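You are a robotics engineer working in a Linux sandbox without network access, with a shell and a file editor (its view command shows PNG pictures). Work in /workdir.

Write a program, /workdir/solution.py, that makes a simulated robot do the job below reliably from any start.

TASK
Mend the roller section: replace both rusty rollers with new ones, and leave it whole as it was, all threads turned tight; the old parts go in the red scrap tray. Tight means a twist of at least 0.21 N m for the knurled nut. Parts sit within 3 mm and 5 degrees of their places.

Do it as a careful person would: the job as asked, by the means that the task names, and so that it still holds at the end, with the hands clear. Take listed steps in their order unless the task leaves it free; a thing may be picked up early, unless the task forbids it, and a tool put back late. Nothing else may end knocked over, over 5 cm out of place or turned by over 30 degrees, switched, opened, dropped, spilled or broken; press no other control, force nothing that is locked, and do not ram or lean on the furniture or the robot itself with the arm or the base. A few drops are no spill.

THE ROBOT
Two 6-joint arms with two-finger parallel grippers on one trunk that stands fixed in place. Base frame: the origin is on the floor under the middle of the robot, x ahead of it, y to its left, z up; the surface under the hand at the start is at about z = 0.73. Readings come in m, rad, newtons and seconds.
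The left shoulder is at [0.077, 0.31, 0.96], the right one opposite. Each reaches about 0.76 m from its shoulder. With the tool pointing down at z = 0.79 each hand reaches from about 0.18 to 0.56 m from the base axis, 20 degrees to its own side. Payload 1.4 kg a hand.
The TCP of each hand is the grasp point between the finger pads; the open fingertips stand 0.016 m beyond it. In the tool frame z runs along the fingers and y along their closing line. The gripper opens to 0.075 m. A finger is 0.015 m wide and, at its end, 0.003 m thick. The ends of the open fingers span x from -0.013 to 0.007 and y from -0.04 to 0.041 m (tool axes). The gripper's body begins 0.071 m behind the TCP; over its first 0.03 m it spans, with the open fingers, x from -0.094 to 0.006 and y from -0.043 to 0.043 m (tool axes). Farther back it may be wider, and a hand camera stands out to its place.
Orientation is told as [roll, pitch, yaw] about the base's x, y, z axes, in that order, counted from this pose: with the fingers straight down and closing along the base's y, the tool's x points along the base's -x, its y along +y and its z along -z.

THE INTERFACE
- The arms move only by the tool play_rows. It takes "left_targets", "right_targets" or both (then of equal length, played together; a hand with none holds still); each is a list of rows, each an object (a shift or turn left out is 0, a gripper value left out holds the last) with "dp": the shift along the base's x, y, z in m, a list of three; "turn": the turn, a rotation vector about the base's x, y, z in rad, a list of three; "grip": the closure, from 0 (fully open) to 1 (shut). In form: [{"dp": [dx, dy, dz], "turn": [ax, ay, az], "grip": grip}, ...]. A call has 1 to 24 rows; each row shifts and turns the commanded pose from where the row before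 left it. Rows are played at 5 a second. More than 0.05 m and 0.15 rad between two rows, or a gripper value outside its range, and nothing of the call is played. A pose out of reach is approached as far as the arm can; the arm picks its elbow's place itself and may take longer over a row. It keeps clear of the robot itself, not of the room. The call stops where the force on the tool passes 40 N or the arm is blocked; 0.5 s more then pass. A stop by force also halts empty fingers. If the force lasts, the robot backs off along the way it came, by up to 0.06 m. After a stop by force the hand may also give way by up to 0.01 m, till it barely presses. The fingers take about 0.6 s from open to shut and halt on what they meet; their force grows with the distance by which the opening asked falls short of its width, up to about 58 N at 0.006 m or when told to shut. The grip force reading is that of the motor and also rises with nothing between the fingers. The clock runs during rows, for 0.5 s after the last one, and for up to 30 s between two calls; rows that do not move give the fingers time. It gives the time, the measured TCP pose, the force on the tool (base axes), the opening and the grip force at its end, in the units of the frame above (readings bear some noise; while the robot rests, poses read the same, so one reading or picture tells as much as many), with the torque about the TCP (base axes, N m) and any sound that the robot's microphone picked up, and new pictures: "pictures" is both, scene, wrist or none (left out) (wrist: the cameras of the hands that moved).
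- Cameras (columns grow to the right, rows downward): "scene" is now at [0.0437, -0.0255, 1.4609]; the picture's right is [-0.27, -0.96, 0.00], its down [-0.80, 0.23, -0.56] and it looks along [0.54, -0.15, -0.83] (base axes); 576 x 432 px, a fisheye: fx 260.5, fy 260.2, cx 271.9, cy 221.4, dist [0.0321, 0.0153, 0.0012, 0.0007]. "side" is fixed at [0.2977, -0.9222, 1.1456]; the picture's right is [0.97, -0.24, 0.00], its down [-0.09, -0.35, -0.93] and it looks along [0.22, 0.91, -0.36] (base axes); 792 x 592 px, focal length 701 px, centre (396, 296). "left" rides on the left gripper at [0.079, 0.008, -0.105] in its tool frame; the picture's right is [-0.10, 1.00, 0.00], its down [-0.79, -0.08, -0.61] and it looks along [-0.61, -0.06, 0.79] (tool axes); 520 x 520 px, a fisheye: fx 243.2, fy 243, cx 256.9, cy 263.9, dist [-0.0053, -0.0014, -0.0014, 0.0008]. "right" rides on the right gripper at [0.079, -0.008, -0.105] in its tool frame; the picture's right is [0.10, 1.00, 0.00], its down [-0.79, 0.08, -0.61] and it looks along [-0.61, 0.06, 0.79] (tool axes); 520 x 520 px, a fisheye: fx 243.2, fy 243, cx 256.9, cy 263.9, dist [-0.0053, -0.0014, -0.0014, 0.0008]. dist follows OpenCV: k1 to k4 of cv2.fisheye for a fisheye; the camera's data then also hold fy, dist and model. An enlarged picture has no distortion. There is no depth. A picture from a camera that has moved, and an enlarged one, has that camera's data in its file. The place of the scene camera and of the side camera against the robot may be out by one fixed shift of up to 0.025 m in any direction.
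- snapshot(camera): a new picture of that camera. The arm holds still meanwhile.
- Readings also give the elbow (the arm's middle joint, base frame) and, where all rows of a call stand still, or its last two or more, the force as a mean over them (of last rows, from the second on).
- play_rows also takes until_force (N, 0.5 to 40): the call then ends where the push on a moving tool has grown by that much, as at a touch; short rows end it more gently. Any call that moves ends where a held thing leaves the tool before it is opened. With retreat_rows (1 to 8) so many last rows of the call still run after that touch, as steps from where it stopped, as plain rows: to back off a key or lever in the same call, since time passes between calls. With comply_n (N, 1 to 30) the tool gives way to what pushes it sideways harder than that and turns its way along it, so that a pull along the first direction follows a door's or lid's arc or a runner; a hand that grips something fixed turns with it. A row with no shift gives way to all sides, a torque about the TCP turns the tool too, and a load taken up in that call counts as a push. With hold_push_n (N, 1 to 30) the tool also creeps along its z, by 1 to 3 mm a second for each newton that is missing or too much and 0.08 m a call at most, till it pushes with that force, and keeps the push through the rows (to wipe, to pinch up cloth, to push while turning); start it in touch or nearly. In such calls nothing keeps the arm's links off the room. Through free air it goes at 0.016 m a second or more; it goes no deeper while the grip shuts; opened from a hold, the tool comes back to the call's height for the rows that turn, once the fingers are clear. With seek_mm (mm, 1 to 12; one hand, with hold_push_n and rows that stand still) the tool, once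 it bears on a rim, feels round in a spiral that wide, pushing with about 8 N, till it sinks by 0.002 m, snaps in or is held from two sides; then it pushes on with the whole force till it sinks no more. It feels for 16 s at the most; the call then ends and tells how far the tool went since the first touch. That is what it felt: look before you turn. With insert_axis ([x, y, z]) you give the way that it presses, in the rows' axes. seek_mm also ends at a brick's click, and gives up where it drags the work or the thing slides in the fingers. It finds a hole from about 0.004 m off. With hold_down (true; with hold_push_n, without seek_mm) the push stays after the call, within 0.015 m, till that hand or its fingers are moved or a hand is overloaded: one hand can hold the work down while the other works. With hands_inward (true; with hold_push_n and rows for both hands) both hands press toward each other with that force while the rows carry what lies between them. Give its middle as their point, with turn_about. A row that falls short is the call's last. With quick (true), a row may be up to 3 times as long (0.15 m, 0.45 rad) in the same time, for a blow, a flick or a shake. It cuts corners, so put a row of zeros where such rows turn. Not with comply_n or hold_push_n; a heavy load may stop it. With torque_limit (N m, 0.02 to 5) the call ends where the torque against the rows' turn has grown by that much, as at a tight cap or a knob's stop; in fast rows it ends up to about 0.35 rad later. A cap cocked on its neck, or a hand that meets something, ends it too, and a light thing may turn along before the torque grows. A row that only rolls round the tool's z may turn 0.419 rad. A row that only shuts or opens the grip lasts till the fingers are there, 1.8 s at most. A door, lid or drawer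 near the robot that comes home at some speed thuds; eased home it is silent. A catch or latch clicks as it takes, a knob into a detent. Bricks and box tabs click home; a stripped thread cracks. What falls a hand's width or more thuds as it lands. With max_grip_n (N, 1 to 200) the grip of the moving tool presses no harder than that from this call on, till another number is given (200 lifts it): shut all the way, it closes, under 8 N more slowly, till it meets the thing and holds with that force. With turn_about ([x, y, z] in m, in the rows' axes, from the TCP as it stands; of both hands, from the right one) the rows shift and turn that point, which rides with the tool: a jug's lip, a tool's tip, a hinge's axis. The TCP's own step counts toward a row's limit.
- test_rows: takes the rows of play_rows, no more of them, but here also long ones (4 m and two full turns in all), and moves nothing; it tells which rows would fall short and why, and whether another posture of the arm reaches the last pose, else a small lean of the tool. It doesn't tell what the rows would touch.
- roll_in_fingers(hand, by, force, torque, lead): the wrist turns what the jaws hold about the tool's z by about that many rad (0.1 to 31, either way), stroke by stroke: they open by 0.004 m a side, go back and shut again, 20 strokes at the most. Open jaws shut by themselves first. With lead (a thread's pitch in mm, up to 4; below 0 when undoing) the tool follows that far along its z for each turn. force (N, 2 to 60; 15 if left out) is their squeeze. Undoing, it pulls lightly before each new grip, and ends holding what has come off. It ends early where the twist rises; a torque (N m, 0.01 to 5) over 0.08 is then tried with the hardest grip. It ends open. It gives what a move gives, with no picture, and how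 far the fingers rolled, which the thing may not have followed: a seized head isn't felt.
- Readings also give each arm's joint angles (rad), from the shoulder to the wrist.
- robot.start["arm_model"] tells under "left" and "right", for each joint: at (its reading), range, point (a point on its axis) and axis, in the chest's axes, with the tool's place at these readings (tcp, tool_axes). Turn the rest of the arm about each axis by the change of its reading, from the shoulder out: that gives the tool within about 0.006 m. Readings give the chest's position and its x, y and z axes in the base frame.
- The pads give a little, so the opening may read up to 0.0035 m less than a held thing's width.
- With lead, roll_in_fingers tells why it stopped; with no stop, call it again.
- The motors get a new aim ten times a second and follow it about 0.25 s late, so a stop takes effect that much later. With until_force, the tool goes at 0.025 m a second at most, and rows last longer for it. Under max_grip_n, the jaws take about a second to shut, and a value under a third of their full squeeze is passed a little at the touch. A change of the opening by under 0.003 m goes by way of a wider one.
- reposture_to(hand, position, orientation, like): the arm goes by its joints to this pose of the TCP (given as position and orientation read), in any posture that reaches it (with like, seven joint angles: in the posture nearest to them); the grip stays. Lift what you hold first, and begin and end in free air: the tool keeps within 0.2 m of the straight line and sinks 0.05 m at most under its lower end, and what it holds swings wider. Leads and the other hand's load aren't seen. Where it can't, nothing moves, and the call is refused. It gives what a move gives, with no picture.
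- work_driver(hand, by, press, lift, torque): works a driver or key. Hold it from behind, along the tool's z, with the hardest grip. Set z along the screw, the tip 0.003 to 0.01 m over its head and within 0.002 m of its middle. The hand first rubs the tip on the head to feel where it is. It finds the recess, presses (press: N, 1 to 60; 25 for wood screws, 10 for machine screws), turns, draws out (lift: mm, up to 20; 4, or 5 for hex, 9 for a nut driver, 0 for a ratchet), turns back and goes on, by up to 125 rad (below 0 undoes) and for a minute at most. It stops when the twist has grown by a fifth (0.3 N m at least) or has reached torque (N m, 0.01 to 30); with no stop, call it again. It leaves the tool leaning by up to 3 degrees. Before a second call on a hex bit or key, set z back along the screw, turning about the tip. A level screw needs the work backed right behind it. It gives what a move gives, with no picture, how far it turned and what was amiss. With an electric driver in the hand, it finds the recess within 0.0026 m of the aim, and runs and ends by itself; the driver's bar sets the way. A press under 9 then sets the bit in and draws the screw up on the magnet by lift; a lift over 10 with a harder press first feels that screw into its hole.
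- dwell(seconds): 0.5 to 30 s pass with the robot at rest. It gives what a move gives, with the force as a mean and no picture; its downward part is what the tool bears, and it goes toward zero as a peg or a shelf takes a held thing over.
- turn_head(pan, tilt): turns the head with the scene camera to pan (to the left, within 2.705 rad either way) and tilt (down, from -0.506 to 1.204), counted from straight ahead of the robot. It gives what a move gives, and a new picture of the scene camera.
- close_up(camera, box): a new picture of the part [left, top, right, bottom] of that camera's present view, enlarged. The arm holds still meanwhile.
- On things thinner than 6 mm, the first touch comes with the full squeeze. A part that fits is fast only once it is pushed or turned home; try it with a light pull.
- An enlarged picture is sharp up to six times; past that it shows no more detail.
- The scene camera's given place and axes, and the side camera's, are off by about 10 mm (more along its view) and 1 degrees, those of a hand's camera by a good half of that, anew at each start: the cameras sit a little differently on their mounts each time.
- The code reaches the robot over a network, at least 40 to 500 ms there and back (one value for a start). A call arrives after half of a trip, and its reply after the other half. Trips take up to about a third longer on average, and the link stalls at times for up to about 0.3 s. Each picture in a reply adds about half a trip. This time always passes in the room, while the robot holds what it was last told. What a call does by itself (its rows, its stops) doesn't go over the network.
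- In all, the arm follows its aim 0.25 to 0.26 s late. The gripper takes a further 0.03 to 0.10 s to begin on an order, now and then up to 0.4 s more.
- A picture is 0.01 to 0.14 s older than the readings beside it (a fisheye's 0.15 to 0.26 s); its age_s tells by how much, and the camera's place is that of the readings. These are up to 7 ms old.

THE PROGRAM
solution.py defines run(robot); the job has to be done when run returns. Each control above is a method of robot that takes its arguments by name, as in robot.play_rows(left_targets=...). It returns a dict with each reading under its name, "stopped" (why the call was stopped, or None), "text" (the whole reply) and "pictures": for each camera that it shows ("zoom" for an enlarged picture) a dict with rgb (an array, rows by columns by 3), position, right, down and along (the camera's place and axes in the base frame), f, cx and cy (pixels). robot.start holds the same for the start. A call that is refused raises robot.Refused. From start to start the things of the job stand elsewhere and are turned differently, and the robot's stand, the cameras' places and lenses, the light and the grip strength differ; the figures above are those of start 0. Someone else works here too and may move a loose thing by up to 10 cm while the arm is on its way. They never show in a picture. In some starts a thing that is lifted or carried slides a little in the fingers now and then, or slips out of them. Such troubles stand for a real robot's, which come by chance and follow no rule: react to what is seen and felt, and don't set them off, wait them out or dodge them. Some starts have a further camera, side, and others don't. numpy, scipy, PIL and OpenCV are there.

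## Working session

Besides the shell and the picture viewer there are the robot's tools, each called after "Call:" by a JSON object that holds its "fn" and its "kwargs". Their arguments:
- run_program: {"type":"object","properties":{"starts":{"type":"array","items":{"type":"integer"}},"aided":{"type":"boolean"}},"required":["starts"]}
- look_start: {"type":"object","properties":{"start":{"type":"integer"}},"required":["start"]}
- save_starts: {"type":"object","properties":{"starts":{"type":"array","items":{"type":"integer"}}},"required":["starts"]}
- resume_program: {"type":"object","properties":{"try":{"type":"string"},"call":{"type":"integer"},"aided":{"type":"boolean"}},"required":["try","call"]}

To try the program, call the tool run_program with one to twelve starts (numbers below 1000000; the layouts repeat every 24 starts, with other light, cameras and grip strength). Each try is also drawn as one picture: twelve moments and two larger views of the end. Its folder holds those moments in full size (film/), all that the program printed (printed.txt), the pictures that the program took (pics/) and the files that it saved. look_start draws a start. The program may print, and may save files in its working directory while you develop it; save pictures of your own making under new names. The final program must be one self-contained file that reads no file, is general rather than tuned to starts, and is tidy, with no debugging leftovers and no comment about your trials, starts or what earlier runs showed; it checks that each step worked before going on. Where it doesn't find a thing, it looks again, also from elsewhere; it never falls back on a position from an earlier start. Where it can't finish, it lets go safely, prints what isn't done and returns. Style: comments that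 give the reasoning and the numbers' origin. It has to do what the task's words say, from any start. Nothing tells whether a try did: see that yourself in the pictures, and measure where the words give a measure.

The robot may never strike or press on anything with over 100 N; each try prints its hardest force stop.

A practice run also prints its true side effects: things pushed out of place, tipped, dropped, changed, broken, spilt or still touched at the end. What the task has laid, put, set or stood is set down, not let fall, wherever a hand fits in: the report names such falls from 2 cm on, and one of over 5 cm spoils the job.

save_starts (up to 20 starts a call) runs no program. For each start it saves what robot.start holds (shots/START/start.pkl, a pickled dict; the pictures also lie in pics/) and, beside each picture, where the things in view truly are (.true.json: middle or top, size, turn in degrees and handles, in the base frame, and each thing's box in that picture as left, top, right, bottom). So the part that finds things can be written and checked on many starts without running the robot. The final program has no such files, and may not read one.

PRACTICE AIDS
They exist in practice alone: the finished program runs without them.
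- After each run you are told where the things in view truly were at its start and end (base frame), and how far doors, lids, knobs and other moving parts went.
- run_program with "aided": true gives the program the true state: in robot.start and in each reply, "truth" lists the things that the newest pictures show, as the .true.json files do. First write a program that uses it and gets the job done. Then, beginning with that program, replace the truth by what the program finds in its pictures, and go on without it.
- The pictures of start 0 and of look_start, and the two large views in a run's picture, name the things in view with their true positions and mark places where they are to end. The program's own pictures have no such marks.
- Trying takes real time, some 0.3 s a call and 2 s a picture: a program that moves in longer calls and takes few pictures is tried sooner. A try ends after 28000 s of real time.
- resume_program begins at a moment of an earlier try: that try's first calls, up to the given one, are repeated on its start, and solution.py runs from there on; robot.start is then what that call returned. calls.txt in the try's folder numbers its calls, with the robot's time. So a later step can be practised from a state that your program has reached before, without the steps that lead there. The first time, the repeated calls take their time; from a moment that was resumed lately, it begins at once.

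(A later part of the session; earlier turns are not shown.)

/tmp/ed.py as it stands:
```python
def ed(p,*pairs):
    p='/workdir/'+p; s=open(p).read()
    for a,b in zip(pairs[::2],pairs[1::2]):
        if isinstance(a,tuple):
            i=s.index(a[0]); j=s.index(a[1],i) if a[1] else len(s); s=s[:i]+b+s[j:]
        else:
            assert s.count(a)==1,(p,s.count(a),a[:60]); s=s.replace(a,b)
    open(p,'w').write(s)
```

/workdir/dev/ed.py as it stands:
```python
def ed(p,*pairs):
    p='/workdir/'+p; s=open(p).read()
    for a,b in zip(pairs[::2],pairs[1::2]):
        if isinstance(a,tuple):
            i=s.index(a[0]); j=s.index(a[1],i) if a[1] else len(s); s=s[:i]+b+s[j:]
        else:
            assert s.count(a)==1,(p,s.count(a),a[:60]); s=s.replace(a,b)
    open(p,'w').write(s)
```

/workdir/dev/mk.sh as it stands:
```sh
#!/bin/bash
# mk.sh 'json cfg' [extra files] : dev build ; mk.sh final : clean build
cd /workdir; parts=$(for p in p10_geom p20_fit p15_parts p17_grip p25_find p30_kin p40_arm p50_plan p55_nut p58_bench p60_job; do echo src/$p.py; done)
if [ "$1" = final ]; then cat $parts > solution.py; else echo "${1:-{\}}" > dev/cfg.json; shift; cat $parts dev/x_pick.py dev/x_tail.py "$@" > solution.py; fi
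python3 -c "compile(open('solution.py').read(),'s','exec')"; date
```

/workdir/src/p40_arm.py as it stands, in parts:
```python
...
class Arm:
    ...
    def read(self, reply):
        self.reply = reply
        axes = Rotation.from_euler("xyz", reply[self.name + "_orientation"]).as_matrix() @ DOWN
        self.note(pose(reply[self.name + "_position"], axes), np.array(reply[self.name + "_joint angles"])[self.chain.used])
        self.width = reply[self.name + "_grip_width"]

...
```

```bash
cd /workdir; cat src/p60_job.py; cat dev/x_tail.py
```

```text
NUDGES = 0.001 * np.array([(0, 0, 0), (0, 0, 0), (2, 0, 0), (-2, 0, 0), (0, 0, 0), (0, 1.5, 0), (0, -1.5, 0),
                           (3.5, 0, 0), (-3.5, 0, 0), (0, 0, 0)])


class Job(Bench):
    """The moves of the repair. Each step starts from what is known, so that it can be begun again at any point."""

    def attempt(self, step, *args):
        """Does a step, with new tries after setbacks."""
        for self.setbacks in range(len(NUDGES)):
            try:
                if self.setbacks:
                    self.recover()
                return step(*args)
            except Setback as setback:
                reason = str(setback)
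        raise GiveUp(reason)

    def recover(self):
        """Brings the working hand into free air, with its load if it still has it."""
        for arm in self.out:
            arm.rest()
            if arm.held and not arm.held.kind.grip.fits(arm.width):
                arm.held.lost = True
                arm.carry(None)
            if not arm.held and arm.reply[arm.name + "_gripper_force"] > 5:
                arm.set_width(min(arm.width + 0.018, FULL_OPENING))
            if arm.tool[2, 3] < TABLE_Z + 0.12 or not arm.aim_known:
                above, height = lifted(arm, arm.q, 0.05), arm.tool[2, 3]
                try:
                    arm.follow(route(arm, above, arm.width, []) + arm.run_up(above))
                finally:
                    if arm.held and arm.tool[2, 3] < min(height + 0.015, TABLE_Z + 0.11):
                        # What keeps the load from rising also bears it.
                        arm.held.lost = True
                        arm.carry(None)

    def holder(self, thing):
        return next((arm for arm in self.arms if arm.held is thing), None)

    def reach(self, arm, thing, T):
        """Puts the open fingers around a thing at the tool pose T, which follows the thing if that is a little off.
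        False if something has been moved by more, so that the way has to be planned anew."""
        grip, before = thing.kind.grip, thing.T
        self.go(arm, T @ BACK, grip.opening)
        view = self.look(arm)
        if not thing.seated or thing.kind is NUT:
            self.locate(view, thing)
        if miss(before, thing.T, grip.span) > 0.006 or self.changes(view, T[:3, 3], thing):
            return False
        T = thing.T @ inv(before) @ T
        arm.settle(T @ BACK, 0.004, 0.03)
        arm.glide(T, 0.04)
        if miss(arm.tool, T, 0.03) < 0.008:
            arm.settle(T, 0.002, 0.03, 2)
        if miss(arm.tool, T, 0.03) > 0.005:
            raise Setback(f"the fingers did not get around the {thing.kind.name}")
        return True

    def seize(self, arm, thing):
        """Grips a thing and lifts it clear; one that sticks is let be."""
        grip, start, was = thing.kind.grip, arm.tool, (thing.T, thing.seated)
        arm.set_width(0.0)
        if not grip.fits(arm.width):
            raise Setback(f"the fingers did not close on the {thing.kind.name}")
        arm.carry(thing)
        thing.seated = False
        arm.glide(raised(arm.tool, grip.lift), 0.03, free=False)
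        arm.rest()
        if thing.T[2, 3] - was[0][2, 3] < 0.5 * grip.lift:
            arm.glide(start, 0.03, free=False)
            self.let_go(arm, grip)
            thing.T, thing.seated = was
            raise Setback(f"the {thing.kind.name} sticks")
        self.check_grasp(arm)

    def lower(self, arm, goals, costs, within):
        """Sets the held thing down at the best of some poses, aimed to `within` m. False if none is in reach, and
        None if something there has been moved."""
        thing, grip = arm.held, arm.held.kind.grip
        cost = strain(arm, goals @ inv(arm.grasp), grip, self.bodies(thing), costs)
        if not np.isfinite(cost.min()):
            return False
        # Should the pictures mislead by a little, later tries aim a little beside the goal.
        goal = goals[cost.argmin()] @ pose(NUDGES[self.setbacks])
        above = raised(goal, grip.lift)
        self.go(arm, above @ inv(arm.grasp))
        if self.changes(self.check_grasp(arm), goal[:3, 3], thing):
            return None
        for _ in range(3):
            if miss(thing.T, above, grip.span) < within:
                break
            arm.settle(above @ inv(arm.grasp), within, grip.span)
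            self.check_grasp(arm)
        arm.glide(raised(goal, -0.002) @ inv(arm.grasp), 0.025, free=False, rest=1)
        arm.glide(raised(goal, -0.002) @ inv(arm.grasp), 0.025, free=False, push=3.0)
        arm.rest()
        if thing.T[2, 3] - goal[2, 3] > 0.002 + within:
            raise Setback(f"the {thing.kind.name} did not go down into its place")
        return True

    def let_go(self, arm, grip):
        arm.carry(None)
        arm.set_width(grip.opening)
        arm.glide(arm.tool @ BACK, 0.06)

    def places(self, thing, step=0.015, turn=15):
        """Free places on the mat for a thing; near ones are the cheaper."""
        kept_free = [body for owner, body in self.reserved.items() if owner is not thing]
        poses, costs = spots(thing, self.mat, self.bodies(thing) + kept_free, step, turn)
        costs += 5 * np.linalg.norm(poses[:, :3, 3] - thing.T[:3, 3], axis=1)
        costs += 20 * np.maximum(0, np.min([np.linalg.norm(poses[:, :2, 3] - arm.chain.base[:2], axis=1)
                                            for arm in self.arms], 0) - 0.45)
        costs += 0.5 * (1 - poses[:, :3, 0] @ thing.T[:3, 0])
        kept = np.argsort(costs)[:300]
        return poses[kept], costs[kept]

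    def plan(self, thing, goals, costs):
        """The arm and the tool pose to take a thing with, and where that arm is to put it: at the goals if one arm
        can do it all, else at a stop from which either can take it on."""
        grip, obstacles = thing.kind.grip, self.bodies(thing)
        thing.T = raised(thing.T, max(0, TABLE_Z + thing.kind.rest - thing.T[2, 3]))
        options = []
        for arm in self.arms:
            cost, tools = best_holds(arm, grip, thing.T[None], [0], goals, obstacles)
            cost += costs + (arm not in self.out)
            options.append((cost.min(), arm, tools[cost.argmin()], goals, costs))
        # A way that strains the arm badly is worse than a second pick, which counts as 6.
        if min(option[0] for option in options) > 12:
            stops, onward = self.places(thing, 0.04, 30)
            empty = self.empty_seats(thing) if grip is ROLLER_GRIP else []
            stops, onward = np.array([*stops, *empty]), np.r_[onward, np.zeros(len(empty))]
            onward += 6 + np.min([best_holds(arm, grip, goals, costs, stops, obstacles)[0] for arm in self.arms], 0)
            for arm in self.arms:
                cost, tools = best_holds(arm, grip, thing.T[None], [0], stops, obstacles)
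                options.append(((cost + onward).min(), arm, tools[(cost + onward).argmin()], stops, onward))
        best = min(options, key=lambda option: option[0])
        if not np.isfinite(best[0]):
            raise Setback(f"no way was found to move the {thing.kind.name}")
        return best[1:]

    def move(self, thing, choose_goals, within, done):
        """Takes a thing toward the poses that `choose_goals` gives with their costs, until it is seen to be `done`."""
        grip = thing.kind.grip
        for _ in range(10):
            self.search(thing)
            arm = self.holder(thing)
            if arm is None and done(thing):
                return
            stops, costs = goals, _ = choose_goals(thing)
            if arm is None:
                arm, T, stops, costs = self.plan(thing, goals, costs)
                if not self.reach(arm, thing, T):
                    continue
                self.seize(arm, thing)
            down = self.lower(arm, *variants(grip, stops, costs), within if stops is goals else 0.002)
            if down is False:
                down = self.lower(arm, *variants(grip, *self.places(thing, 0.03, 30)), 0.004)
            if down is False:
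                raise Setback(f"the {thing.kind.name} can't be set down as it is held")
            if down:
                self.let_go(arm, grip)
                self.locate(self.look(arm), thing)
        raise Setback(f"the {thing.kind.name} did not get to its place")

    def reserve(self, bars):
        """Keeps places free for both bars, lest the first one or a nut is parked where it leaves no room."""
        options = []
        for bar in bars:
            poses, costs = self.places(bar)
            others = self.bodies(bar, *self.all_of(NUT))
            costs += np.min([best_holds(arm, BAR_GRIP, bar.T[None], [0], poses, others)[0] for arm in self.arms], 0)
            options.append((poses, np.minimum(costs, 99)))
        (firsts, first_costs), (seconds, second_costs) = options
        gaps = np.array([clearance(seconds, BAR_GRIP.balls, [bars[0].at(T)], 0.06) for T in firsts])
        total = first_costs[:, None] + second_costs + np.where(gaps > 0.02, (0.025 / gaps.clip(0.02)) ** 2, 99)
        i, j = np.unravel_index(total.argmin(), total.shape)
        self.reserved = {bars[0]: bars[0].at(firsts[i]), bars[1]: bars[1].at(seconds[j])}

    def park(self, thing):
        """Lays a part on the mat, clear of the section."""
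        def parked(thing):
            clear = clearance(thing.T[None], thing.kind.grip.balls, [self.frame])[0] > 0.004
            return clear and thing.T[2, 3] < TABLE_Z + thing.kind.rest + 0.008

        self.move(thing, self.places, 0.004, parked)
        self.reserved.pop(thing, None)

    def scrap(self, roller):
        tray, olds = self.all_of(TRAY)[0], self.all_of(OLD_ROLLER)

        def inside(thing):
            """Both ends of the axle are within the walls and under their rim."""
            return np.all(np.abs(apply(inv(tray.T) @ thing.T, (-0.1 * X, 0.1 * X))) < (0.121, 0.076, 0.04))

        def goals(thing):
            poses, costs = tray_places(self.arms, tray, self.bodies(thing), not any(map(inside, olds)))
            if not len(poses):
                raise Setback("there is no room in the tray")
            return poses, costs

        if self.holder(roller) is None:
            self.search(tray)
            self.locate(self.look_at(tray.T[:3, 3], self.varied((0.0, 0.6, -0.6))[0]), tray)
        self.move(roller, goals, 0.004, inside)

    def seat(self, part, within):
        """Puts a part in its place in the section and makes sure that it sits there."""
        self.move(part, lambda thing: (thing.home[None], np.zeros(1)), within, lambda thing: misfit(thing) < 1)
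        part.seated = True
        if part.kind is BAR:
            part.T = part.home

    def wrench(self, nut):
        options = [(*turning(arm, nut.home[:3, 3], self.bodies(nut)), arm) for arm in self.arms]
        merit, grasp, window, arm = max(options, key=lambda option: option[0] + (option[3] in self.out))
        if grasp is None:
            raise GiveUp("a nut is out of reach")
        return Wrench(arm, nut, grasp, window)

    def wrench_on(self, nut):
        """A hand around a nut that is on its stud."""
        wrench = self.wrench(nut)
        if not self.reach(wrench.arm, nut, wrench.nut_at(wrench.middle, wrench.turns) @ wrench.grasp):
            raise Setback("the nut is not as it was")
        wrench.gauge()
        return wrench

    def take_off(self, nut):
        self.search(nut)
        if nut.seated:
            wrench = self.wrench_on(nut)
            wrench.undo()
            self.check_grasp(wrench.arm)
        self.park(nut)

    def put_on(self, nut):
        """Brings a nut to its stud and starts it on the thread."""
        wrench = self.wrench(nut)
        arm = wrench.arm
        if self.holder(nut) is None:
            cost = strain(arm, nut.T @ NUT_GRIP.alike @ wrench.grasp, NUT_GRIP, self.bodies(nut))
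            nut.T = nut.T @ NUT_GRIP.alike[cost.argmin()]
            if not self.reach(arm, nut, nut.T @ wrench.grasp):
                raise Setback("the nut has been moved")
            self.seize(arm, nut)
        # The nearer to the window's end it goes on, the longer is the first stroke, which has to catch the thread.
        starts = np.array([wrench.nut_at(a, THREAD_TURNS) for a in np.linspace(wrench.last, wrench.middle, 6)])
        if not self.lower(arm, starts, 0.3 * np.arange(6), 0.0006):
            raise Setback("the nut can't be brought over its stud")
        self.check_grasp(arm)
        off = nut.T[:3, 3] - starts[0, :3, 3]
        if off[2] > 0.003 or np.linalg.norm(off[:2]) > 0.003:
            raise Setback("the nut did not slip over its stud")
        arm.carry(None)
        nut.seated = True
        wrench.catch()
        return wrench

    def screw_on(self, nut):
        self.search(nut)
        wrench = self.wrench_on(nut) if nut.seated else self.put_on(nut)
        wrench.do_up()
        wrench.swing(wrench.middle)
        wrench.arm.glide(wrench.arm.tool @ BACK, 0.06)
        self.locate(self.look(wrench.arm), nut)
        if misfit(nut) > 0.8:
            self.wrench_on(nut).undo()
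            raise Setback("the nut jammed above its seat")

    def steps(self):
        """The repair as (what is to be done, step, arguments); the parts are known after the first step."""
        yield "find the parts", self.survey
        for arm in sorted(self.arms, key=lambda arm: -np.linalg.norm(self.frame.T[:3, 3] - arm.chain.base)):
            yield "measure the arms", self.calibrate, arm
        for thing in self.spares + self.all_of(TRAY):
            yield "find the parts", self.search, thing
        nuts, bars, olds = (self.all_of(kind) for kind in (NUT, BAR, OLD_ROLLER))
        yield "find room for the bars", self.reserve, bars
        for nut in nuts:
            yield "take the nuts off", self.take_off, nut
        for bar in bars:
            yield "take the bars off", self.park, bar
        for old in olds:
            yield "put the rusty rollers in the tray", self.scrap, old
        if self.spares[0].home is None:
            # The seats are in the order of v, so the spares' ways don't cross.
            self.spares.sort(key=lambda spare: apply(inv(self.frame.T), spare.T[:3, 3])[1])
        for spare, old in zip(self.spares, olds):
            spare.home = old.home
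            yield "fit the new rollers", self.seat, spare, 0.0015
        for bar in bars[::-1]:
            yield "put the bars back", self.seat, bar, 0.0008
        for nut in nuts[::-1]:
            yield "screw the nuts tight", self.screw_on, nut
        for arm in self.arms:
            yield "clear the hands", self.stow, arm


def run(robot):
    job = Job(robot)
    for task, *step in job.steps():
        try:
            job.attempt(*step)
        except GiveUp as reason:
            print(f"Not done: could not {task} ({reason}).")
            return


OUT=open('out.txt','w'); CALLS=open('calls.pkl','wb'); STATES=open('states.pkl','wb')
class S: shares=[]; n=0; t=0; job=None; truth=[]; F=None; tag=''; cpu=time.process_time(); last={}
def P(*a): print('[%d %.0f]'%(S.n,S.t),*a,file=OUT); OUT.flush()
class Spy:
    def __init__(s,r): s._r=r; s.start=r.start; s.Refused=r.Refused
    def __getattr__(s,name):
        def f(**k):
            r=getattr(s._r,name)(**k); S.n+=1; S.t=r.get('time',S.t)
            if r.get('truth'): S.truth=r['truth']
            if 'left_position' in r: S.last=r
            pickle.dump(dict(n=S.n,name=name,tag=S.tag,args=k,r={a:b for a,b in r.items() if a!='pictures'},pics={c:{a:(b if a!='rgb' else cv2.imencode('.png',b)[1]) for a,b in p.items()} for c,p in r.get('pictures',{}).items()}),CALLS); CALLS.flush()
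            odd=[a for a in r if a not in s.start and 'allow a turn' not in a and 'of its own' not in a and a not in ('taken','stops so far') and a not in('stopped','truth','pictures','text') and 'mean' not in a]
            if r.get('stopped') or odd: P('   !',(r.get('stopped') or '')[:130],[(a,r[a]) for a in odd])
            return r
        return f
def state(what,**k): pickle.dump(dict(n=S.n,what=what,job=dumps(S.job),**k),STATES); STATES.flush()
TN={'nut':'knurled nut','bar':'guide bar','rusty roller':'rusty roller','new roller':'steel roller','scrap tray':'red scrap tray','cradle':'roller cradle'}
def inF(T):
    A=inv(S.job.frame.T)@T; return np.r_[A[:3,3]*1e3,np.degrees(wrap(heading(A[:3,0]),np.pi)),np.degrees(np.arcsin(A[2,0]))].round(1)
def terr(thing):
    if S.F is None:
        b=[t for t in S.truth if t['name']=='guide bar']
        if len(b)==2 and all(t.seated for t in S.job.all_of(BAR)):
            c=np.mean([t['centre'] for t in b],0); F=pose((c[0],c[1],0.73),rot(Z*np.radians(b[0]['yaw']+90)))
            S.F=F if F[:3,0]@S.job.frame.T[:3,0]>0 else F@turned(Z*np.pi)
        if S.F is None: return ''
    T=S.F@inv(S.job.frame.T)@thing.T
    c=[t for t in S.truth if t['name']==TN[thing.kind.name] and 'centre' in t]
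    if not c: return ''
    t=min(c,key=lambda t:np.linalg.norm(T[:3,3]-t['centre']))
    return 'err %s yaw %.1f tilt(true) %.1f'%(((T[:3,3]-t['centre'])@S.F[:3,:3]*1e3).round(1),np.degrees(wrap(heading(T[:3,0])-np.radians(t['yaw']+90),np.pi)) if thing.kind is not NUT else 0,t.get('tilt',0))
def hook(cls,name):
    def deco(g):
        f=getattr(cls,name); h=lambda *a,**k:g(f,*a,**k); h.__name__=name; setattr(cls,name,h)
    return deco
_fit=fit
def fit(*a,**k):
    r=_fit(*a,**k); S.share=r[1]; S.shares.append(r[1]); return r
@hook(Bench,'look')
def _(f,s,arm,*a,**k):
    state('look',arm=arm.name); T=arm.tool; v=f(s,arm,*a,**k)
    P('  look',arm.name[0],'placed %.2f'%S.share if v.placed else 'unplaced %.2f'%S.share,mm(between(T,arm.tool)).round(1)); return v
@hook(Bench,'locate')
def _(f,s,view,t):
    T=t.T; S.shares=[]; r=f(s,view,t); P('  locate',t.kind.name,'/'.join('%.0f'%(100*x) for x in S.shares),inF(t.T),'moved',mm(between(T,t.T)).round(1),terr(t)); state('located',arm=s.out[0].name); return r
@hook(Bench,'changes')
def _(f,s,*a):
    b=[t.T for t in s.things]; r=f(s,*a)
    for T,t in zip(b,s.things):
        if T is not t.T: P('  CHANGE',t.kind.name,inF(T),'->',inF(t.T),terr(t))
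    return r
@hook(Bench,'check_grasp')
def _(f,s,arm,*a,**k):
    g=arm.grasp; S.shares=[]; r=f(s,arm,*a,**k); P('  grasp',arm.held.kind.name,'/'.join('%.0f'%(100*x) for x in S.shares[2:]),'w %.1f'%(arm.width*1e3),inF(arm.held.T),'slid',mm(between(g,arm.grasp)).round(1),terr(arm.held)); state('grasp',arm=arm.name); return r
@hook(Bench,'survey')
def _(f,s):
    f(s); P(' frame',s.frame.T[:3,3]*1e3,np.degrees(heading(s.frame.T[:3,0])).round(1),'leaflet',[inF(b.T) for b in s.fixtures[2:]])
    for t in s.things:
        if not t.seated: P('  ',t.kind.name,'LOST' if t.lost else inF(t.T),terr(t))
@hook(Bench,'search')
def _(f,s,t):
    if t.lost: P(' SEARCH',t.kind.name); f(s,t); P(' found',inF(t.T),terr(t))
@hook(Job,'plan')
def _(f,s,thing,goals,costs):
    r=f(s,thing,goals,costs); H=inv(thing.T)@r[1]
    P(' plan %s[%s off%.0f p%.0f t%.0f%s]'%(thing.kind.name,r[0].name[0],H[0,3]*1e3,np.degrees(np.arcsin(r[1][:3,2]@thing.T[:3,0])),np.degrees(np.arcsin(r[1][2,1])),'' if r[2] is goals else ' VIA')); return r
@hook(Job,'reach')
def _(f,s,arm,thing,T):
    b=thing.T; r=f(s,arm,thing,T)
    P(' reach',r,mm(between(thing.T@inv(b)@T,arm.tool)).round(1) if r else ''); return r
@hook(Job,'lower')
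def _(f,s,arm,*a,**k):
    t=arm.held; r='failed'
    try: r=f(s,arm,*a,**k); return r
    finally: P(' lower',r,inF(t.T),'F',arm.reply[arm.name+'_contact_force'])
@hook(Job,'wrench')
def _(f,s,*a):
    w=f(s,*a); P(' turn[%s lean%.0f win%.0f]'%(w.arm.name[0],np.degrees(np.arccos(-w.grasp[2,2])),np.degrees(w.last-w.first))); return w
@hook(Wrench,'stroke')
def _(f,s,*a,**k):
    r=f(s,*a,**k); n=s.arm.name; rp=s.arm.reply
    P('  stroke','' if r else 'STALL','%.2f'%s.turns,'w %.1f'%(s.arm.width*1e3),'G',rp[n+'_gripper_force'],'Tz',rp[n+'_torque'][2],'F',rp[n+'_contact_force'],'at',(((s.arm.tool@inv(s.grasp))[:3,3]-s.nut.home[:3,3])*1e3).round(1)); return r
@hook(Setback,'__init__')
def _(f,s,*a):
    if 'torque' not in a[0]: P('SETBACK',a[0][:90])
    return f(s,*a)
@hook(Wrench,'comes_off')
def _(f,s):
    z=s.arm.tool[2,3]; g=s.arm.glide; zs=[]
    def spy(*a,**k): g(*a,**k); zs.append((round((s.arm.tool[2,3]-z)*1e3,1),s.arm.reply[s.arm.name+'_contact_force'][2]))
    s.arm.glide=spy
    try: r=f(s)
    finally: del s.arm.glide
    P('  pull',r,*['%.1f mm %.0f N;'%q for q in zs]); return r
def run(robot):
    r=Spy(robot); first=0; S.truth=robot.start.get('truth',[])
    cfg=json.load(open('/workdir/dev/cfg.json'))
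    if robot.start.get('time',1)==0 and 'arm_model' in robot.start and not cfg.get('resume'): job=Job(r)
    else:
        run_,first=cfg['resume']; c=[c for c in stream(f'/workdir/runs/{run_}/check.pkl') if c['step']==first][0]
        job=loads(c['job'],r); S.n,S.t,S.F=c['n'],c['t'],c['F']
        if job.mat is None and first>0: job.mat=loads(open(f'/workdir/runs/{run_}/mat.pkl','rb').read())
    S.job=job; CK=open('check.pkl','wb')
    try:
        for i,(task,*step) in enumerate(job.steps()):
            if i<first: continue
            if i>=cfg.get('until',99): break
            if job.mat and not os.path.exists('mat.pkl'):
                v,job.mat.views=job.mat.views,None; open('mat.pkl','wb').write(dumps(job.mat,False)); job.mat.views=v
            pickle.dump(dict(step=i,n=S.n,t=S.t,F=S.F,job=dumps(job)),CK); CK.flush()
            S.tag=task; P('STEP',i,step[0].__name__,*[a.kind.name for a in step[1:] if isinstance(a,Thing)],'cpu %.0f'%(time.process_time()-S.cpu))
            job.attempt(*step)
        if 'extra' in _G: extra(job)
        P('DONE')
    except GiveUp as e: P('GIVEUP',task,e); print('GIVEUP',task,e)
    except Exception: P(traceback.format_exc()); print('EXC')
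```

```bash
cd /workdir; cat dev/mock.py; cat dev/x_pick.py | head -60; cat dev/dw.py | head -60; ls runs | tail -20
```

```text
# kinematic stand-in for the robot, to test the planning only
exec(open('/workdir/dev/dw.py').read())
class Mock:
    def __init__(s,k):
        s.start=pickle.load(open(f'/workdir/shots/{k%24}/start.pkl','rb')); s.t=0; s.job=None; s.state={}; s.low=[]; s.calls=0
    def play_rows(s,quick=False,**k):
        n='left' if 'left_targets' in k else 'right'; arm=[a for a in s.job.arms if a.name==n][0]; rows=k[n+'_targets']; c=arm.chain
        T,w=s.state.get(n,(c.forward(c.at)[0],0.075)); Ts=[]; rep={'stopped':None}
        for r in rows:
            T=moved(T,np.r_[r['dp'],r['turn']]); Ts.append(T)
            if 'grip' in r: w=0.075*(1-r['grip'])
        s.t+=0.2*len(rows)+0.8; s.calls+=1
        q=c.backward(np.array(Ts))
        if c.room(q).min()<-0.012: print('   LIMIT',c.room(q).min(0))
        near=[t for t in s.job.things if t.kind.grip and not t.lost and clearance(T[None],np.array([[-0.003,0,0.005,0]]),[t])[0]<0.002]
        if arm.held: near=[arm.held]
        if near: w=max(w,near[0].kind.grip.size-0.001)
        g=clearance(np.array(Ts),hand_balls(w),s.job.bodies(*near)).min()
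        if g<-0.0015: print('   HAND TOUCH %.1f'%(g*1e3),s.tag)
        s.state[n]=T,w; e=Rotation.from_matrix(T[:3,:3]@DOWN).as_euler('xyz')
        rep.update({n+'_position':T[:3,3],n+'_orientation':e,n+'_joint angles':np.insert(q[-1],2,0),n+'_grip_width':w})
        return rep
class MJob(Job):
    def survey(s):
        w=s.w; F=w['F']
        if F[:2,0]@F[:2,3]<0: F=F@turned(Z*np.pi)
        s.frame=Body(frame_solids(),F); s.fixtures.append(s.frame)
        lf=w['leaflet']
        if lf is None or lf[:2,0]@F[:2,0]<0 or True: lf=F@pose(s.lf[:2]+(0,),rot(Z*np.radians(s.lf[2])))
        s.fixtures.append(Body(leaflet_solids(),lf))
        s.things=[Thing(OLD_ROLLER if i%2 else NEW_ROLLER,F@x,True) for i,x in enumerate(ROLLER_SEATS)]+[Thing(k,F@x,True) for k,xs in ((BAR,BAR_SEATS),(NUT,NUT_SEATS)) for x in xs]
        s.things+=[Thing(TRAY,w['tray']),Thing(CRADLE,w['cradle'])]+[Thing(NEW_ROLLER,T) for T in w['spares']]
        for t in s.things: t.home=t.T if t.seated else None
        s.spares=s.things[-2:]
        m=Mat.__new__(Mat); m.cell=0.7/160; st=np.arange(-0.7,0.7,m.cell); m.points=np.stack(np.broadcast_arrays(0.45+st,0.08+st[:,None],TABLE_Z),-1)
        L=apply(inv(F),m.points); free=(L[...,0]>-0.25)&(L[...,0]<0.3)&(L[...,1]>-0.55)&(L[...,1]<0.55)
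        m.space=cv2.distanceTransform(free.astype(np.uint8),cv2.DIST_L2,5)*m.cell; s.mat=m
        for a in s.arms: s.stow(a)
    def look(s,arm,mount=False):
        arm.cal.arrive(arm.q); s.robot.t+=0.5; s.pics+=1
        class V: placed=True
        return V
    def locate(s,v,t): pass
    def changes(s,*a): return False
    def lower(s,arm,*a):
        g=Job.lower(s,arm,*a)
        if g: arm.held.T=raised(arm.held.T,0.002); arm.carry(arm.held)
        return g
    def attempt(s,step,*a):
        try: return step(*a)
        except Setback as e: raise GiveUp(e)
    def check_grasp(s,arm): s.look(arm)
    def plan(s,thing,goals,costs):
        r=Job.plan(s,thing,goals,costs); H=inv(thing.T)@r[1]
        s.note+=' %s[%s off%.0f p%.0f t%.0f%s]'%(thing.kind.name[:3],r[0].name[0],H[0,3]*1e3,np.degrees(np.arcsin(r[1][:3,2]@thing.T[:3,0])),np.degrees(np.arcsin(r[1][2,1])),'' if r[2] is goals else ' VIA')
        return r
    def wrench(s,nut):
        w=Job.wrench(s,nut); s.note+=' turn[%s lean%.0f win%.0f]'%(w.arm.name[0],np.degrees(np.arccos(-w.grasp[2,2])),np.degrees(w.last-w.first)); return w
    def calibrate(s,arm):
        for sw in (0,.9,-.9): s.look_at(s.frame.T[:3,3],sw,arm)
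    def recover(s): print('   SETBACK',sys.exc_info()[1],s.robot.tag); Job.recover(s)
_co=Wrench.comes_off
Wrench.comes_off=lambda s: s.turns>6.2 and _co(s)
_st=Wrench.stroke
def _stroke(s,*a,**k):
    _st(s,*a,**k); s.arm.reply[s.arm.name+'_torque']=[0,0,0.5*(s.turns<0)]; return s.turns>0 or 'torque_limit' not in k
Wrench.stroke=_stroke
LF={4:(.183,.005,9),5:(.231,-.095,3),6:(.222,-.028,3),16:(.192,.115,3),18:(.185,-.055,-3),20:(.217,.02,0),21:(.24,-.007,0)}
def trial(k,jit=0):
    r=Mock(k); j=MJob(r); r.job=j; j.w=true_world(truth_of(k)); j.note=''; j.pics=0
    if k in LF: j.lf=LF[k]
    elif j.w['leaflet'] is not None:
        F=j.w['F']; F=F if F[:2,0]@F[:2,3]>0 else F@turned(Z*np.pi); A=inv(F)@j.w['leaflet']; j.lf=(A[0,3],A[1,3],np.degrees(wrap(heading(A[:3,0]),np.pi)))
    else: j.lf=(0.18,0,0)
    for a in j.arms: a.lead[:]=0; a.cal.x[:]=0; a.STIFFNESS=a.STIFFNESS*1e6; a.LATE=a.LATE*0
    t=time.time()
    for task,*step in j.steps():
        r.tag=task
        try: j.attempt(*step)
        except GiveUp as e: print('   GIVEUP',task,e); break
        if step[0]==j.scrap: A=inv(j.all_of(TRAY)[0].T)@step[1].T; j.note+='{%.0f,%.0f,%.0f}'%(*A[:2,3]*1e3,np.degrees(wrap(heading(A[:3,0]),np.pi)))
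        if step[0]==j.park: A=inv(j.frame.T)@step[1].T; j.note+='(%.0f,%.0f,%.0f)'%(*A[:2,3]*1e3,np.degrees(wrap(heading(A[:3,0]),np.pi)))
    print(k,'robot %.0fs calls %d pics %d cpu %.0fs'%(r.t,r.calls,j.pics,time.time()-t),j.note[:520],flush=True)
if __name__=='__main__':
    for k in map(int,sys.argv[1:]): trial(k)


import pickle, io, os, time, json, traceback
np.set_printoptions(precision=2,suppress=True,linewidth=200)
def mm(t): return np.r_[t[:3]*1e3,np.degrees(t[3:])]
_G=globals()
_NAMED={id(v):k for k,v in list(_G.items()) if isinstance(v,(Kind,Grip)) or v is ROOM}
_NAMED.update({id(v.solids):k+'.solids' for k,v in list(_G.items()) if isinstance(v,Kind)})
class Pk(pickle.Pickler):
    light=False
    def persistent_id(s,o):
        if isinstance(o,type) and _G.get(o.__name__) is o and o.__module__==Job.__module__: return o.__name__
        if id(o) in _NAMED: return _NAMED[id(o)]
        if type(o).__name__=='Spy': return 'ROBOT'
        if s.light and isinstance(o,(Mat,View)): return 'None'
class Un(pickle.Unpickler):
    robot=None
    def persistent_load(s,k): return s.robot if k=='ROBOT' else eval(k,_G)
def dumps(o,light=True):
    f=io.BytesIO(); p=Pk(f,4); p.light=light; p.dump(o); return f.getvalue()
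def loads(b,robot=None):
    u=Un(io.BytesIO(b)); u.robot=robot; return u.load()
def stream(path):
    with open(path,'rb') as f:
        while True:
            try: yield pickle.load(f)
            except (EOFError,pickle.UnpicklingError): return
# development helpers (not part of the solution)
import sys, pickle, json, glob, os, time
for _f in ['p10_geom','p20_fit','p15_parts','p17_grip','p25_find','p30_kin','p40_arm','p50_plan','p55_nut','p58_bench','p60_job']:
    _f='/workdir/src/%s.py'%_f
    if os.path.exists(_f): exec(compile(open(_f).read(),_f,'exec'))
np.set_printoptions(precision=2,suppress=True,linewidth=170)
def load(path):
    d=json.load(open(path+'.json')); d['rgb']=cv2.imread(path+'.png')[:,:,::-1]; return d
def overlay(view,traced,others=(),scale=2,crop=None):
    im=cv2.resize(view.rgb[:,:,::-1].astype(np.uint8),None,fx=scale,fy=scale,interpolation=cv2.INTER_CUBIC)
    o=Outline(view,traced,others,np.zeros(3))
    if len(o):
      f,w,_=match(view,o,2)
      for p,ff,ww in zip(o.pixels,f,w):
        q=(p+0.5)*scale-0.5
        cv2.circle(im,(int(q[0]*16),int(q[1]*16)),14,(0,255,0) if ww>0.25 and abs(ff)<1 else (255,0,255),-1,cv2.LINE_AA,4)
    if crop: im=im[crop[1]*scale:crop[3]*scale,crop[0]*scale:crop[2]*scale]
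    return im
def mm(t): return np.r_[t[:3]*1e3,np.degrees(t[3:])]
def grid(ims,n):
    h=max(i.shape[0] for i in ims); w=max(i.shape[1] for i in ims)
    ims=[cv2.copyMakeBorder(i,0,h-i.shape[0],0,w-i.shape[1],0) for i in ims]
    while len(ims)%n: ims.append(np.zeros_like(ims[0]))
    return np.vstack([np.hstack(ims[i:i+n]) for i in range(0,len(ims),n)])
def oldlog(run): return pickle.load(open(f'/workdir/runs/{run}/log.pkl','rb'))
def getview(e,c=None):
    p=dict(e['pics'][c] if c else list(e['pics'].values())[0]); p['rgb']=cv2.imdecode(p['rgb'],1); return View(p)
def gettool(r,h): return pose(r[h+'_position'],Rotation.from_euler('xyz',r[h+'_orientation']).as_matrix()@DOWN)
def whole(F):
    B=[Body(frame_solids(),F)]
    for u in (-RAIL_U,RAIL_U):
        B+= [Body(bar_solids(),F@pose((u,0,0.059),rot(Z*np.pi/2))),Body(nut_solids(),F@pose((u,0,0.082)))]
    for i,v in enumerate(SLOT_V): B.append(Body(roller_solids(i%2==1),F@pose((0,v,AXLE_Z))))
    return B
def bgr(v): return v.rgb[:,:,::-1].astype(np.uint8).copy()
def truth_of(k):
    tt={}
    for f in glob.glob(f'/workdir/shots/{k%24}/pics/*.true.json'):
        d=json.load(open(f))
        for t in d if isinstance(d,list) else d['things']: tt[t['name'],tuple(t.get('centre',t.get('top',())))]=t
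    return list(tt.values())
def true_world(tt):
    g=lambda n:[t for t in tt if t['name']==n]
    b=g('guide bar'); c=np.mean([t['centre'] for t in b],0); F=pose((c[0],c[1],0.73),rot(Z*np.radians(b[0]['yaw']+90)))
    P=lambda t,z=None:pose((*t.get('centre',t.get('top'))[:2],t['centre'][2] if z is None else z),rot(Z*np.radians(t['yaw']+90)))
    w=dict(F=F,spares=[P(t) for t in g('steel roller') if t['centre'][2]<0.77],tray=P(g('red scrap tray')[0],0.73),cradle=P(g('roller cradle')[0],0.73))
    w['leaflet']=P(g('leaflet')[0],0.73)@pose((-0.0965,0,0)) if g('leaflet') else None
    return w
exec(open('/workdir/dev/x_pick.py').read())
def calls(run): return {c['n']:c for c in stream(f'/workdir/runs/{run}/calls.pkl')}
def states(run): return list(stream(f'/workdir/runs/{run}/states.pkl'))
def look_at(run,n,what=None):
    """job, arm and placed view of picture call n"""
    C=calls(run); st=[s for s in states(run) if (s['n']==n-1 and s['what']=='look' if what is None else s['n']==n and s['what']==what)][0]
    job=loads(st['job']); arm=[a for a in job.arms if a.name==st['arm']][0]; v=getview(C[n])
    if what is None:
        arm.look=lambda: (arm.note(v.T@inv(arm.cal.mount),arm.q),arm.place(v),v)[2]
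        job.look(arm)
    else: arm.place(v)
    return job,arm,v
009_start19
009_start20
009_start21
009_start4
009_start5
009_start6
009_start7
010_start0
010_start1
010_start10
010_start4
011_start0
011_start1
011_start10
012_start0
012_start1
012_start10
012_start4
013_start0
014_start4
```

```bash
cd /workdir; python3 - <<'E'
exec(open('/workdir/dev/ed.py').read())
ed('dev/mock.py',"        return rep\nclass MJob","        s.rep={**getattr(s,'rep',s.start),**rep}\n        return s.rep\n    def dwell(s,seconds): s.t+=seconds; s.calls+=1; return s.rep\nclass MJob")
E
(timeout 500 python3 dev/mock.py 0 4 10 > /tmp/m1.txt 2>&1 &) ; timeout 500 python3 dev/mock.py 16 21 1 > /tmp/m2.txt 2>&1; sleep 5; cat /tmp/m1.txt /tmp/m2.txt
```

```text
0 robot 936s calls 284 pics 58 cpu 37s  turn[r lean0 win230] turn[r lean35 win120] bar[r off-3 p0 t0](-181,87,90) bar[r off-2 p20 t6](-207,-320,90) rus[r off-4 p15 t0]{-0,27,0} rus[r off-5 p15 t12]{-0,-40,0} new[l off-27 p15 t0] new[l off-4 p15 t0] bar[r off-2 p20 t6] bar[r off-3 p-0 t0] turn[r lean35 win120] turn[r lean0 win230]
   HAND TOUCH -1.7 put the bars back
   HAND TOUCH -1.7 put the bars back
4 robot 1050s calls 324 pics 63 cpu 49s  turn[r lean10 win230] turn[r lean35 win80] bar[r off-3 p0 t0](-138,-7,-90) bar[r off-0 p12 t15](-204,-139,-90) rus[r off-4 p15 t0]{0,27,-9} rus[r off-5 p15 t12]{0,-40,-0} new[r off26 p-15 t0] new[l off-26 p15 t0] bar[r off-0 p12 t15] bar[r off-3 p-0 t-0] turn[r lean35 win80] turn[r lean10 win230]
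10 robot 813s calls 249 pics 59 cpu 40s  turn[l lean0 win240] turn[l lean10 win230] bar[l off3 p0 t0](-208,-110,-90) bar[l off5 p-12 t0](25,456,-15) rus[l off21 p-12 t-12]{0,-40,-0} rus[l off21 p-12 t-12]{-0,26,9} new[l off-3 p0 t0] new[l off3 p0 t0] bar[l off5 p-12 t0] bar[l off3 p0 t0] turn[l lean10 win230] turn[l lean0 win240]
16 robot 1006s calls 305 pics 59 cpu 47s  turn[r lean10 win230] turn[r lean35 win100] bar[r off-5 p12 t0](-168,76,-90) bar[r off-2 p20 t6](-207,-330,-90) rus[r off-4 p15 t0]{-0,27,-0} rus[r off-5 p15 t24]{0,-40,0} new[l off-47 p0 t0] new[l off-3 p0 t0] bar[r off-2 p20 t6] bar[r off-5 p12 t-0] turn[r lean35 win100] turn[r lean10 win230]
21 robot 904s calls 280 pics 62 cpu 43s  turn[l lean0 win230] turn[l lean20 win150] bar[l off5 p-12 t0](-204,-7,-90) bar[l off8 p-24 t0](-148,-7,-90) rus[r off-53 p48 t12]{-13,26,-9} rus[l off-25 p0 t0 VIA] rus[r off-75 p48 t0]{-0,-40,-9} new[l off-3 p0 t0] new[l off19 p0 t0] bar[l off8 p-24 t-0] bar[l off3 p0 t-0] turn[l lean20 win150] turn[l lean0 win230]
1 robot 811s calls 249 pics 58 cpu 42s  turn[r lean0 win240] turn[r lean10 win230] bar[r off-1 p-12 t0](-173,16,90) bar[r off-3 p0 t0](142,-62,-90) rus[r off-3 p0 t0]{-0,-40,0} rus[r off-3 p0 t0]{-0,27,0} new[r off5 p-30 t0] new[l off-3 p0 t0] bar[r off-3 p0 t0] bar[r off-1 p-12 t0] turn[r lean10 win230] turn[r lean0 win240]
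```

```bash
cd /workdir; dev/mk.sh '{}'
```

```text
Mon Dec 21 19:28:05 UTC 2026
```

Call:
{"fn": "run_program", "kwargs": {"starts": [1,0,10,4], "aided": true}}

```text
start 1: the program ran to its end; ended at 1223 s after 541 calls; force stops 0; side effects: none; picture: runs/015_start1/film.png
truly, at the start (base frame, m): steel roller middle [0.324, 0.208, 0.758], turned -98.0 degrees; steel roller middle [0.395, -0.155, 0.774], turned -90.0 degrees; steel roller middle [0.518, 0.042, 0.75], turned 126.0 degrees; steel roller middle [0.395, -0.295, 0.774], turned -90.0 degrees; guide bar middle [0.302, -0.19, 0.789], turned -90.0 degrees; guide bar middle [0.488, -0.19, 0.789], turned -90.0 degrees; knurled nut middle [0.302, -0.19, 0.808], turned -90.0 degrees; knurled nut middle [0.488, -0.19, 0.808], turned -90.0 degrees; rusty roller middle [0.395, -0.085, 0.774], turned -90.0 degrees; rusty roller middle [0.395, -0.225, 0.774], turned -90.0 degrees; red scrap tray top [0.365, -0.525, 0.733], turned -90.0 degrees; roller cradle middle [0.319, 0.172, 0.74], turned -98.0 degrees; scrap tray middle [0.365, -0.525, 0.752], turned -90.0 degrees; leaflet middle [0.707, -0.303, 0.863], turned -87.0 degrees
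truly, at the end (base frame, m): steel roller middle [0.394, -0.085, 0.774], turned -90.0 degrees; steel roller middle [0.395, -0.155, 0.774], turned -90.0 degrees; steel roller middle [0.398, -0.225, 0.774], turned 90.0 degrees; steel roller middle [0.395, -0.295, 0.774], turned -90.0 degrees; guide bar middle [0.302, -0.19, 0.789], turned -90.0 degrees; guide bar middle [0.488, -0.19, 0.789], turned -90.0 degrees; knurled nut middle [0.515, -0.115, 0.743], turned -162.0 degrees; knurled nut middle [0.386, 0.025, 0.74], turned -93.0 degrees; rusty roller middle [0.363, -0.496, 0.754], turned -90.0 degrees; rusty roller middle [0.359, -0.563, 0.754], turned -90.0 degrees; red scrap tray top [0.365, -0.525, 0.733], turned -90.0 degrees; roller cradle middle [0.319, 0.172, 0.74], turned -98.0 degrees; spare reflector middle [0.345, 0.635, 0.739], turned 10.0 degrees; brown mailer right inner wall middle [0.31, 0.761, 0.731], turned to 0.0 degrees (shut 90.0, open 0.0); brown mailer right front ear middle [0.213, 0.835, 0.731], turned to -0.0 degrees (shut 90.0, open 0.0); brown mailer right wall top middle [0.31, 0.795, 0.731], turned to 0.0 degrees (shut 90.0, open 0.0)
truly, parts that move: brown mailer right outer wall turns from 90 (shut) to 0 (open) degrees: 0 at the start, 0 to 0 on the way, 0 at the end; brown mailer right front ear turns from 90 (shut) to 0 (open) degrees: -0 at the start, -0 to -0 on the way, -0 at the end; brown mailer front wall turns from 90 (shut) to 0 (open) degrees: 0 at the start, 0 to 0 on the way, 0 at the end; brown mailer right inner wall turns from 90 (shut) to 0 (open) degrees: 0 at the start, 0 to 0 on the way, 0 at the end; brown mailer right wall top turns from 90 (shut) to 0 (open) degrees: 0 at the start, 0 to 0 on the way, 0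 at the end
GIVEUP screw the nuts tight the fingers did not get around the nut

start 0: the program ran to its end; ended at 290 s after 130 calls; force stops 0; side effects: rr knob0 is still touched; rr bar0 is still touched; picture: runs/015_start0/film.png
truly, at the start (base frame, m): steel roller middle [0.521, 0.363, 0.75], turned -90.0 degrees; steel roller middle [0.495, -0.055, 0.774], turned -90.0 degrees; steel roller middle [0.502, 0.174, 0.758], turned -125.0 degrees; steel roller middle [0.495, -0.195, 0.774], turned -90.0 degrees; guide bar middle [0.402, -0.09, 0.789], turned -90.0 degrees; guide bar middle [0.588, -0.09, 0.789], turned -90.0 degrees; knurled nut middle [0.402, -0.09, 0.808], turned -90.0 degrees; knurled nut middle [0.588, -0.09, 0.808], turned -90.0 degrees; rusty roller middle [0.495, 0.015, 0.774], turned -90.0 degrees; rusty roller middle [0.495, -0.125, 0.774], turned -90.0 degrees; red scrap tray top [0.465, -0.425, 0.733], turned -90.0 degrees; scrap tray middle [0.465, -0.425, 0.752], turned -90.0 degrees; spare reflector middle [0.445, 0.735, 0.739], turned 10.0 degrees; roller cradle middle [0.523, 0.204, 0.74], turned -125.0 degrees; leaflet middle [0.747, -0.168, 0.863], turned -82.0 degrees
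truly, at the end (base frame, m): steel roller middle [0.521, 0.363, 0.75], turned -90.0 degrees; steel roller middle [0.495, -0.055, 0.774], turned -90.0 degrees; steel roller middle [0.502, 0.174, 0.758], turned -125.0 degrees; steel roller middle [0.495, -0.195, 0.774], turned -90.0 degrees; guide bar middle [0.402, -0.09, 0.789], turned -90.0 degrees; guide bar middle [0.588, -0.09, 0.789], turned -90.0 degrees; knurled nut middle [0.351, -0.25, 0.751], turned -46.0 degrees; knurled nut middle [0.588, -0.09, 0.808], turned -90.0 degrees; rusty roller middle [0.495, 0.015, 0.774], turned -90.0 degrees; rusty roller middle [0.495, -0.125, 0.774], turned -90.0 degrees; red scrap tray top [0.465, -0.425, 0.733], turned -90.0 degrees; scrap tray middle [0.465, -0.425, 0.752], turned -90.0 degrees; leaflet middle [0.747, -0.168, 0.863], turned -82.0 degrees; spare reflector middle [0.445, 0.735, 0.739], turned 10.0 degrees
truly, parts that move: brown mailer right front ear turns from 90 (shut) to 0 (open) degrees: -0 at the start, -0 to -0 on the way, -0 at the end; brown mailer right inner wall turns from 90 (shut) to 0 (open) degrees: 0 at the start, 0 to 0 on the way, 0 at the end; brown mailer right wall top turns from 90 (shut) to 0 (open) degrees: 0 at the start, 0 to 0 on the way, 0 at the end
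GIVEUP take the nuts off the nut did not go down into its place

start 10: the program ran to its end; ended at 1487 s after 655 calls; force stops 0; side effects: none; picture: runs/015_start10/film.png
truly, at the start (base frame, m): steel roller middle [0.455, 0.591, 0.75], turned -139.0 degrees; steel roller middle [0.424, 0.417, 0.774], turned -45.0 degrees; steel roller middle [0.266, 0.354, 0.75], turned -127.0 degrees; steel roller middle [0.523, 0.318, 0.774], turned -45.0 degrees; guide bar middle [0.383, 0.327, 0.789], turned -45.0 degrees; guide bar middle [0.515, 0.458, 0.789], turned -45.0 degrees; knurled nut middle [0.383, 0.327, 0.808], turned -45.0 degrees; knurled nut middle [0.515, 0.458, 0.808], turned -45.0 degrees; rusty roller middle [0.375, 0.467, 0.774], turned -45.0 degrees; rusty roller middle [0.474, 0.368, 0.774], turned -45.0 degrees; red scrap tray top [0.665, 0.134, 0.733], turned -45.0 degrees; roller cradle middle [0.202, 0.598, 0.74], turned -45.0 degrees; leaflet middle [0.685, 0.598, 0.863], turned -39.0 degrees
truly, at the end (base frame, m): steel roller middle [0.376, 0.467, 0.774], turned 135.0 degrees; steel roller middle [0.424, 0.417, 0.774], turned -45.0 degrees; steel roller middle [0.474, 0.367, 0.774], turned -45.0 degrees; steel roller middle [0.523, 0.318, 0.774], turned -45.0 degrees; guide bar middle [0.384, 0.327, 0.789], turned -45.0 degrees; guide bar middle [0.514, 0.458, 0.789], turned -45.0 degrees; knurled nut middle [0.354, 0.588, 0.74], turned 4.0 degrees; knurled nut middle [0.515, 0.458, 0.808], turned -38.0 degrees; rusty roller middle [0.65, 0.146, 0.754], turned 143.0 degrees; rusty roller middle [0.694, 0.106, 0.754], turned 135.0 degrees; red scrap tray top [0.664, 0.134, 0.733], turned -45.0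 degrees; leaflet middle [0.685, 0.598, 0.863], turned -39.0 degrees; roller cradle middle [0.202, 0.598, 0.74], turned -45.0 degrees; scrap tray middle [0.664, 0.134, 0.752], turned -45.0 degrees
GIVEUP screw the nuts tight the fingers lost the nut

start 4: the program ran to its end; ended at 622 s after 211 calls; force stops 0; side effects: rr knob1 is still touched; picture: runs/015_start4/film.png
truly, at the start (base frame, m): steel roller middle [0.436, 0.271, 0.75], turned -73.0 degrees; steel roller middle [0.545, -0.105, 0.774], turned -90.0 degrees; steel roller middle [0.417, 0.061, 0.75], turned 93.0 degrees; steel roller middle [0.545, -0.245, 0.774], turned -90.0 degrees; guide bar middle [0.452, -0.14, 0.789], turned -90.0 degrees; guide bar middle [0.638, -0.14, 0.789], turned -90.0 degrees; knurled nut middle [0.452, -0.14, 0.808], turned -90.0 degrees; knurled nut middle [0.638, -0.14, 0.808], turned -90.0 degrees; rusty roller middle [0.545, -0.035, 0.774], turned -90.0 degrees; rusty roller middle [0.545, -0.175, 0.774], turned -90.0 degrees; red scrap tray top [0.515, -0.475, 0.733], turned -90.0 degrees; roller cradle middle [0.515, 0.18, 0.74], turned -90.0 degrees; scrap tray middle [0.515, -0.475, 0.752], turned -90.0 degrees
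truly, at the end (base frame, m): steel roller middle [0.436, 0.271, 0.75], turned -73.0 degrees; steel roller middle [0.545, -0.105, 0.774], turned -90.0 degrees; steel roller middle [0.417, 0.061, 0.75], turned 93.0 degrees; steel roller middle [0.545, -0.245, 0.774], turned -90.0 degrees; guide bar middle [0.395, -0.156, 0.739], turned -90.0 degrees; guide bar middle [0.638, -0.14, 0.789], turned -90.0 degrees; knurled nut middle [0.346, -0.078, 0.74], turned -99.0 degrees; knurled nut middle [0.638, -0.14, 0.808], turned -89.0 degrees; rusty roller middle [0.545, -0.035, 0.774], turned -90.0 degrees; rusty roller middle [0.545, -0.175, 0.774], turned -90.0 degrees; red scrap tray top [0.515, -0.475, 0.733], turned -90.0 degrees; leaflet middle [0.82, -0.116, 0.863], turned -80.0 degrees; roller cradle middle [0.515, 0.18, 0.74], turned -90.0 degrees; scrap tray middle [0.515, -0.475, 0.752], turned -90.0 degrees; spare reflector middle [0.495, 0.685, 0.739], turned 10.0 degrees; brown mailer right front ear middle [0.363, 0.885, 0.731], turned to -0.0 degrees (shut 90.0, open 0.0)
truly, parts that move: brown mailer right inner wall turns from 90 (shut) to 0 (open) degrees: 0 at the start, 0 to 0 on the way, 0 at the end; brown mailer right wall top turns from 90 (shut) to 0 (open) degrees: 0 at the start, 0 to 0 on the way, 0 at the end; brown mailer right front ear turns from 90 (shut) to 0 (open) degrees: -0 at the start, -0 to -0 on the way, -0 at the end; brown mailer right outer wall turns from 90 (shut) to 0 (open) degrees: 0 at the start, 0 to 0 on the way, 0 at the end
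GIVEUP take the bars off the fingers did not get around the bar
```

```bash
cd /workdir; grep -n -e STEP -e SETBACK -e GIVEUP runs/015_start1/out.txt | cut -c1-110 | head -60
```

```text
1:[0 0] STEP 0 survey cpu 0
7:[8 14] STEP 1 calibrate cpu 12
11:[15 45] STEP 2 calibrate cpu 14
15:[24 70] STEP 3 search new roller cpu 16
16:[24 70] STEP 4 search new roller cpu 16
17:[24 70] STEP 5 search scrap tray cpu 16
18:[24 70] STEP 6 reserve cpu 16
19:[24 70] STEP 7 take_off nut cpu 21
43:[63 188] STEP 8 take_off nut cpu 24
49:[66 197] SETBACK the nut is not as it was
80:[112 327] STEP 9 park bar cpu 30
91:[128 359] STEP 10 park bar cpu 35
104:[147 398] STEP 11 scrap rusty roller cpu 42
117:[166 442] STEP 12 scrap rusty roller cpu 48
132:[185 479] STEP 13 seat new roller cpu 53
136:[192 498] SETBACK the fingers did not get around the new roller
141:[206 527] SETBACK the new roller sticks
155:[227 567] STEP 14 seat new roller cpu 59
174:[256 633] SETBACK the new roller did not go down into its place
185:[274 667] STEP 15 seat bar cpu 73
200:[305 740] SETBACK the bar did not go down into its place
210:[324 779] SETBACK the bar did not go down into its place
223:[346 820] STEP 16 seat bar cpu 84
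241:[375 878] STEP 17 screw_on nut cpu 90
244:[377 884] SETBACK the nut is not where it was
262:[413 973] SETBACK the nut did not go down into its place
273:[432 1009] SETBACK the nut did not go down into its place
284:[451 1046] SETBACK the nut did not go down into its place
295:[470 1082] SETBACK the nut did not go down into its place
306:[485 1109] SETBACK the nut did not go down into its place
320:[505 1145] SETBACK the nut did not slip over its stud
334:[528 1195] SETBACK the fingers lost the nut
337:[533 1206] SETBACK the nut is not where it was
344:[541 1223] SETBACK the fingers did not get around the nut
345:[541 1223] GIVEUP screw the nuts tight the fingers did not get around the nut
```

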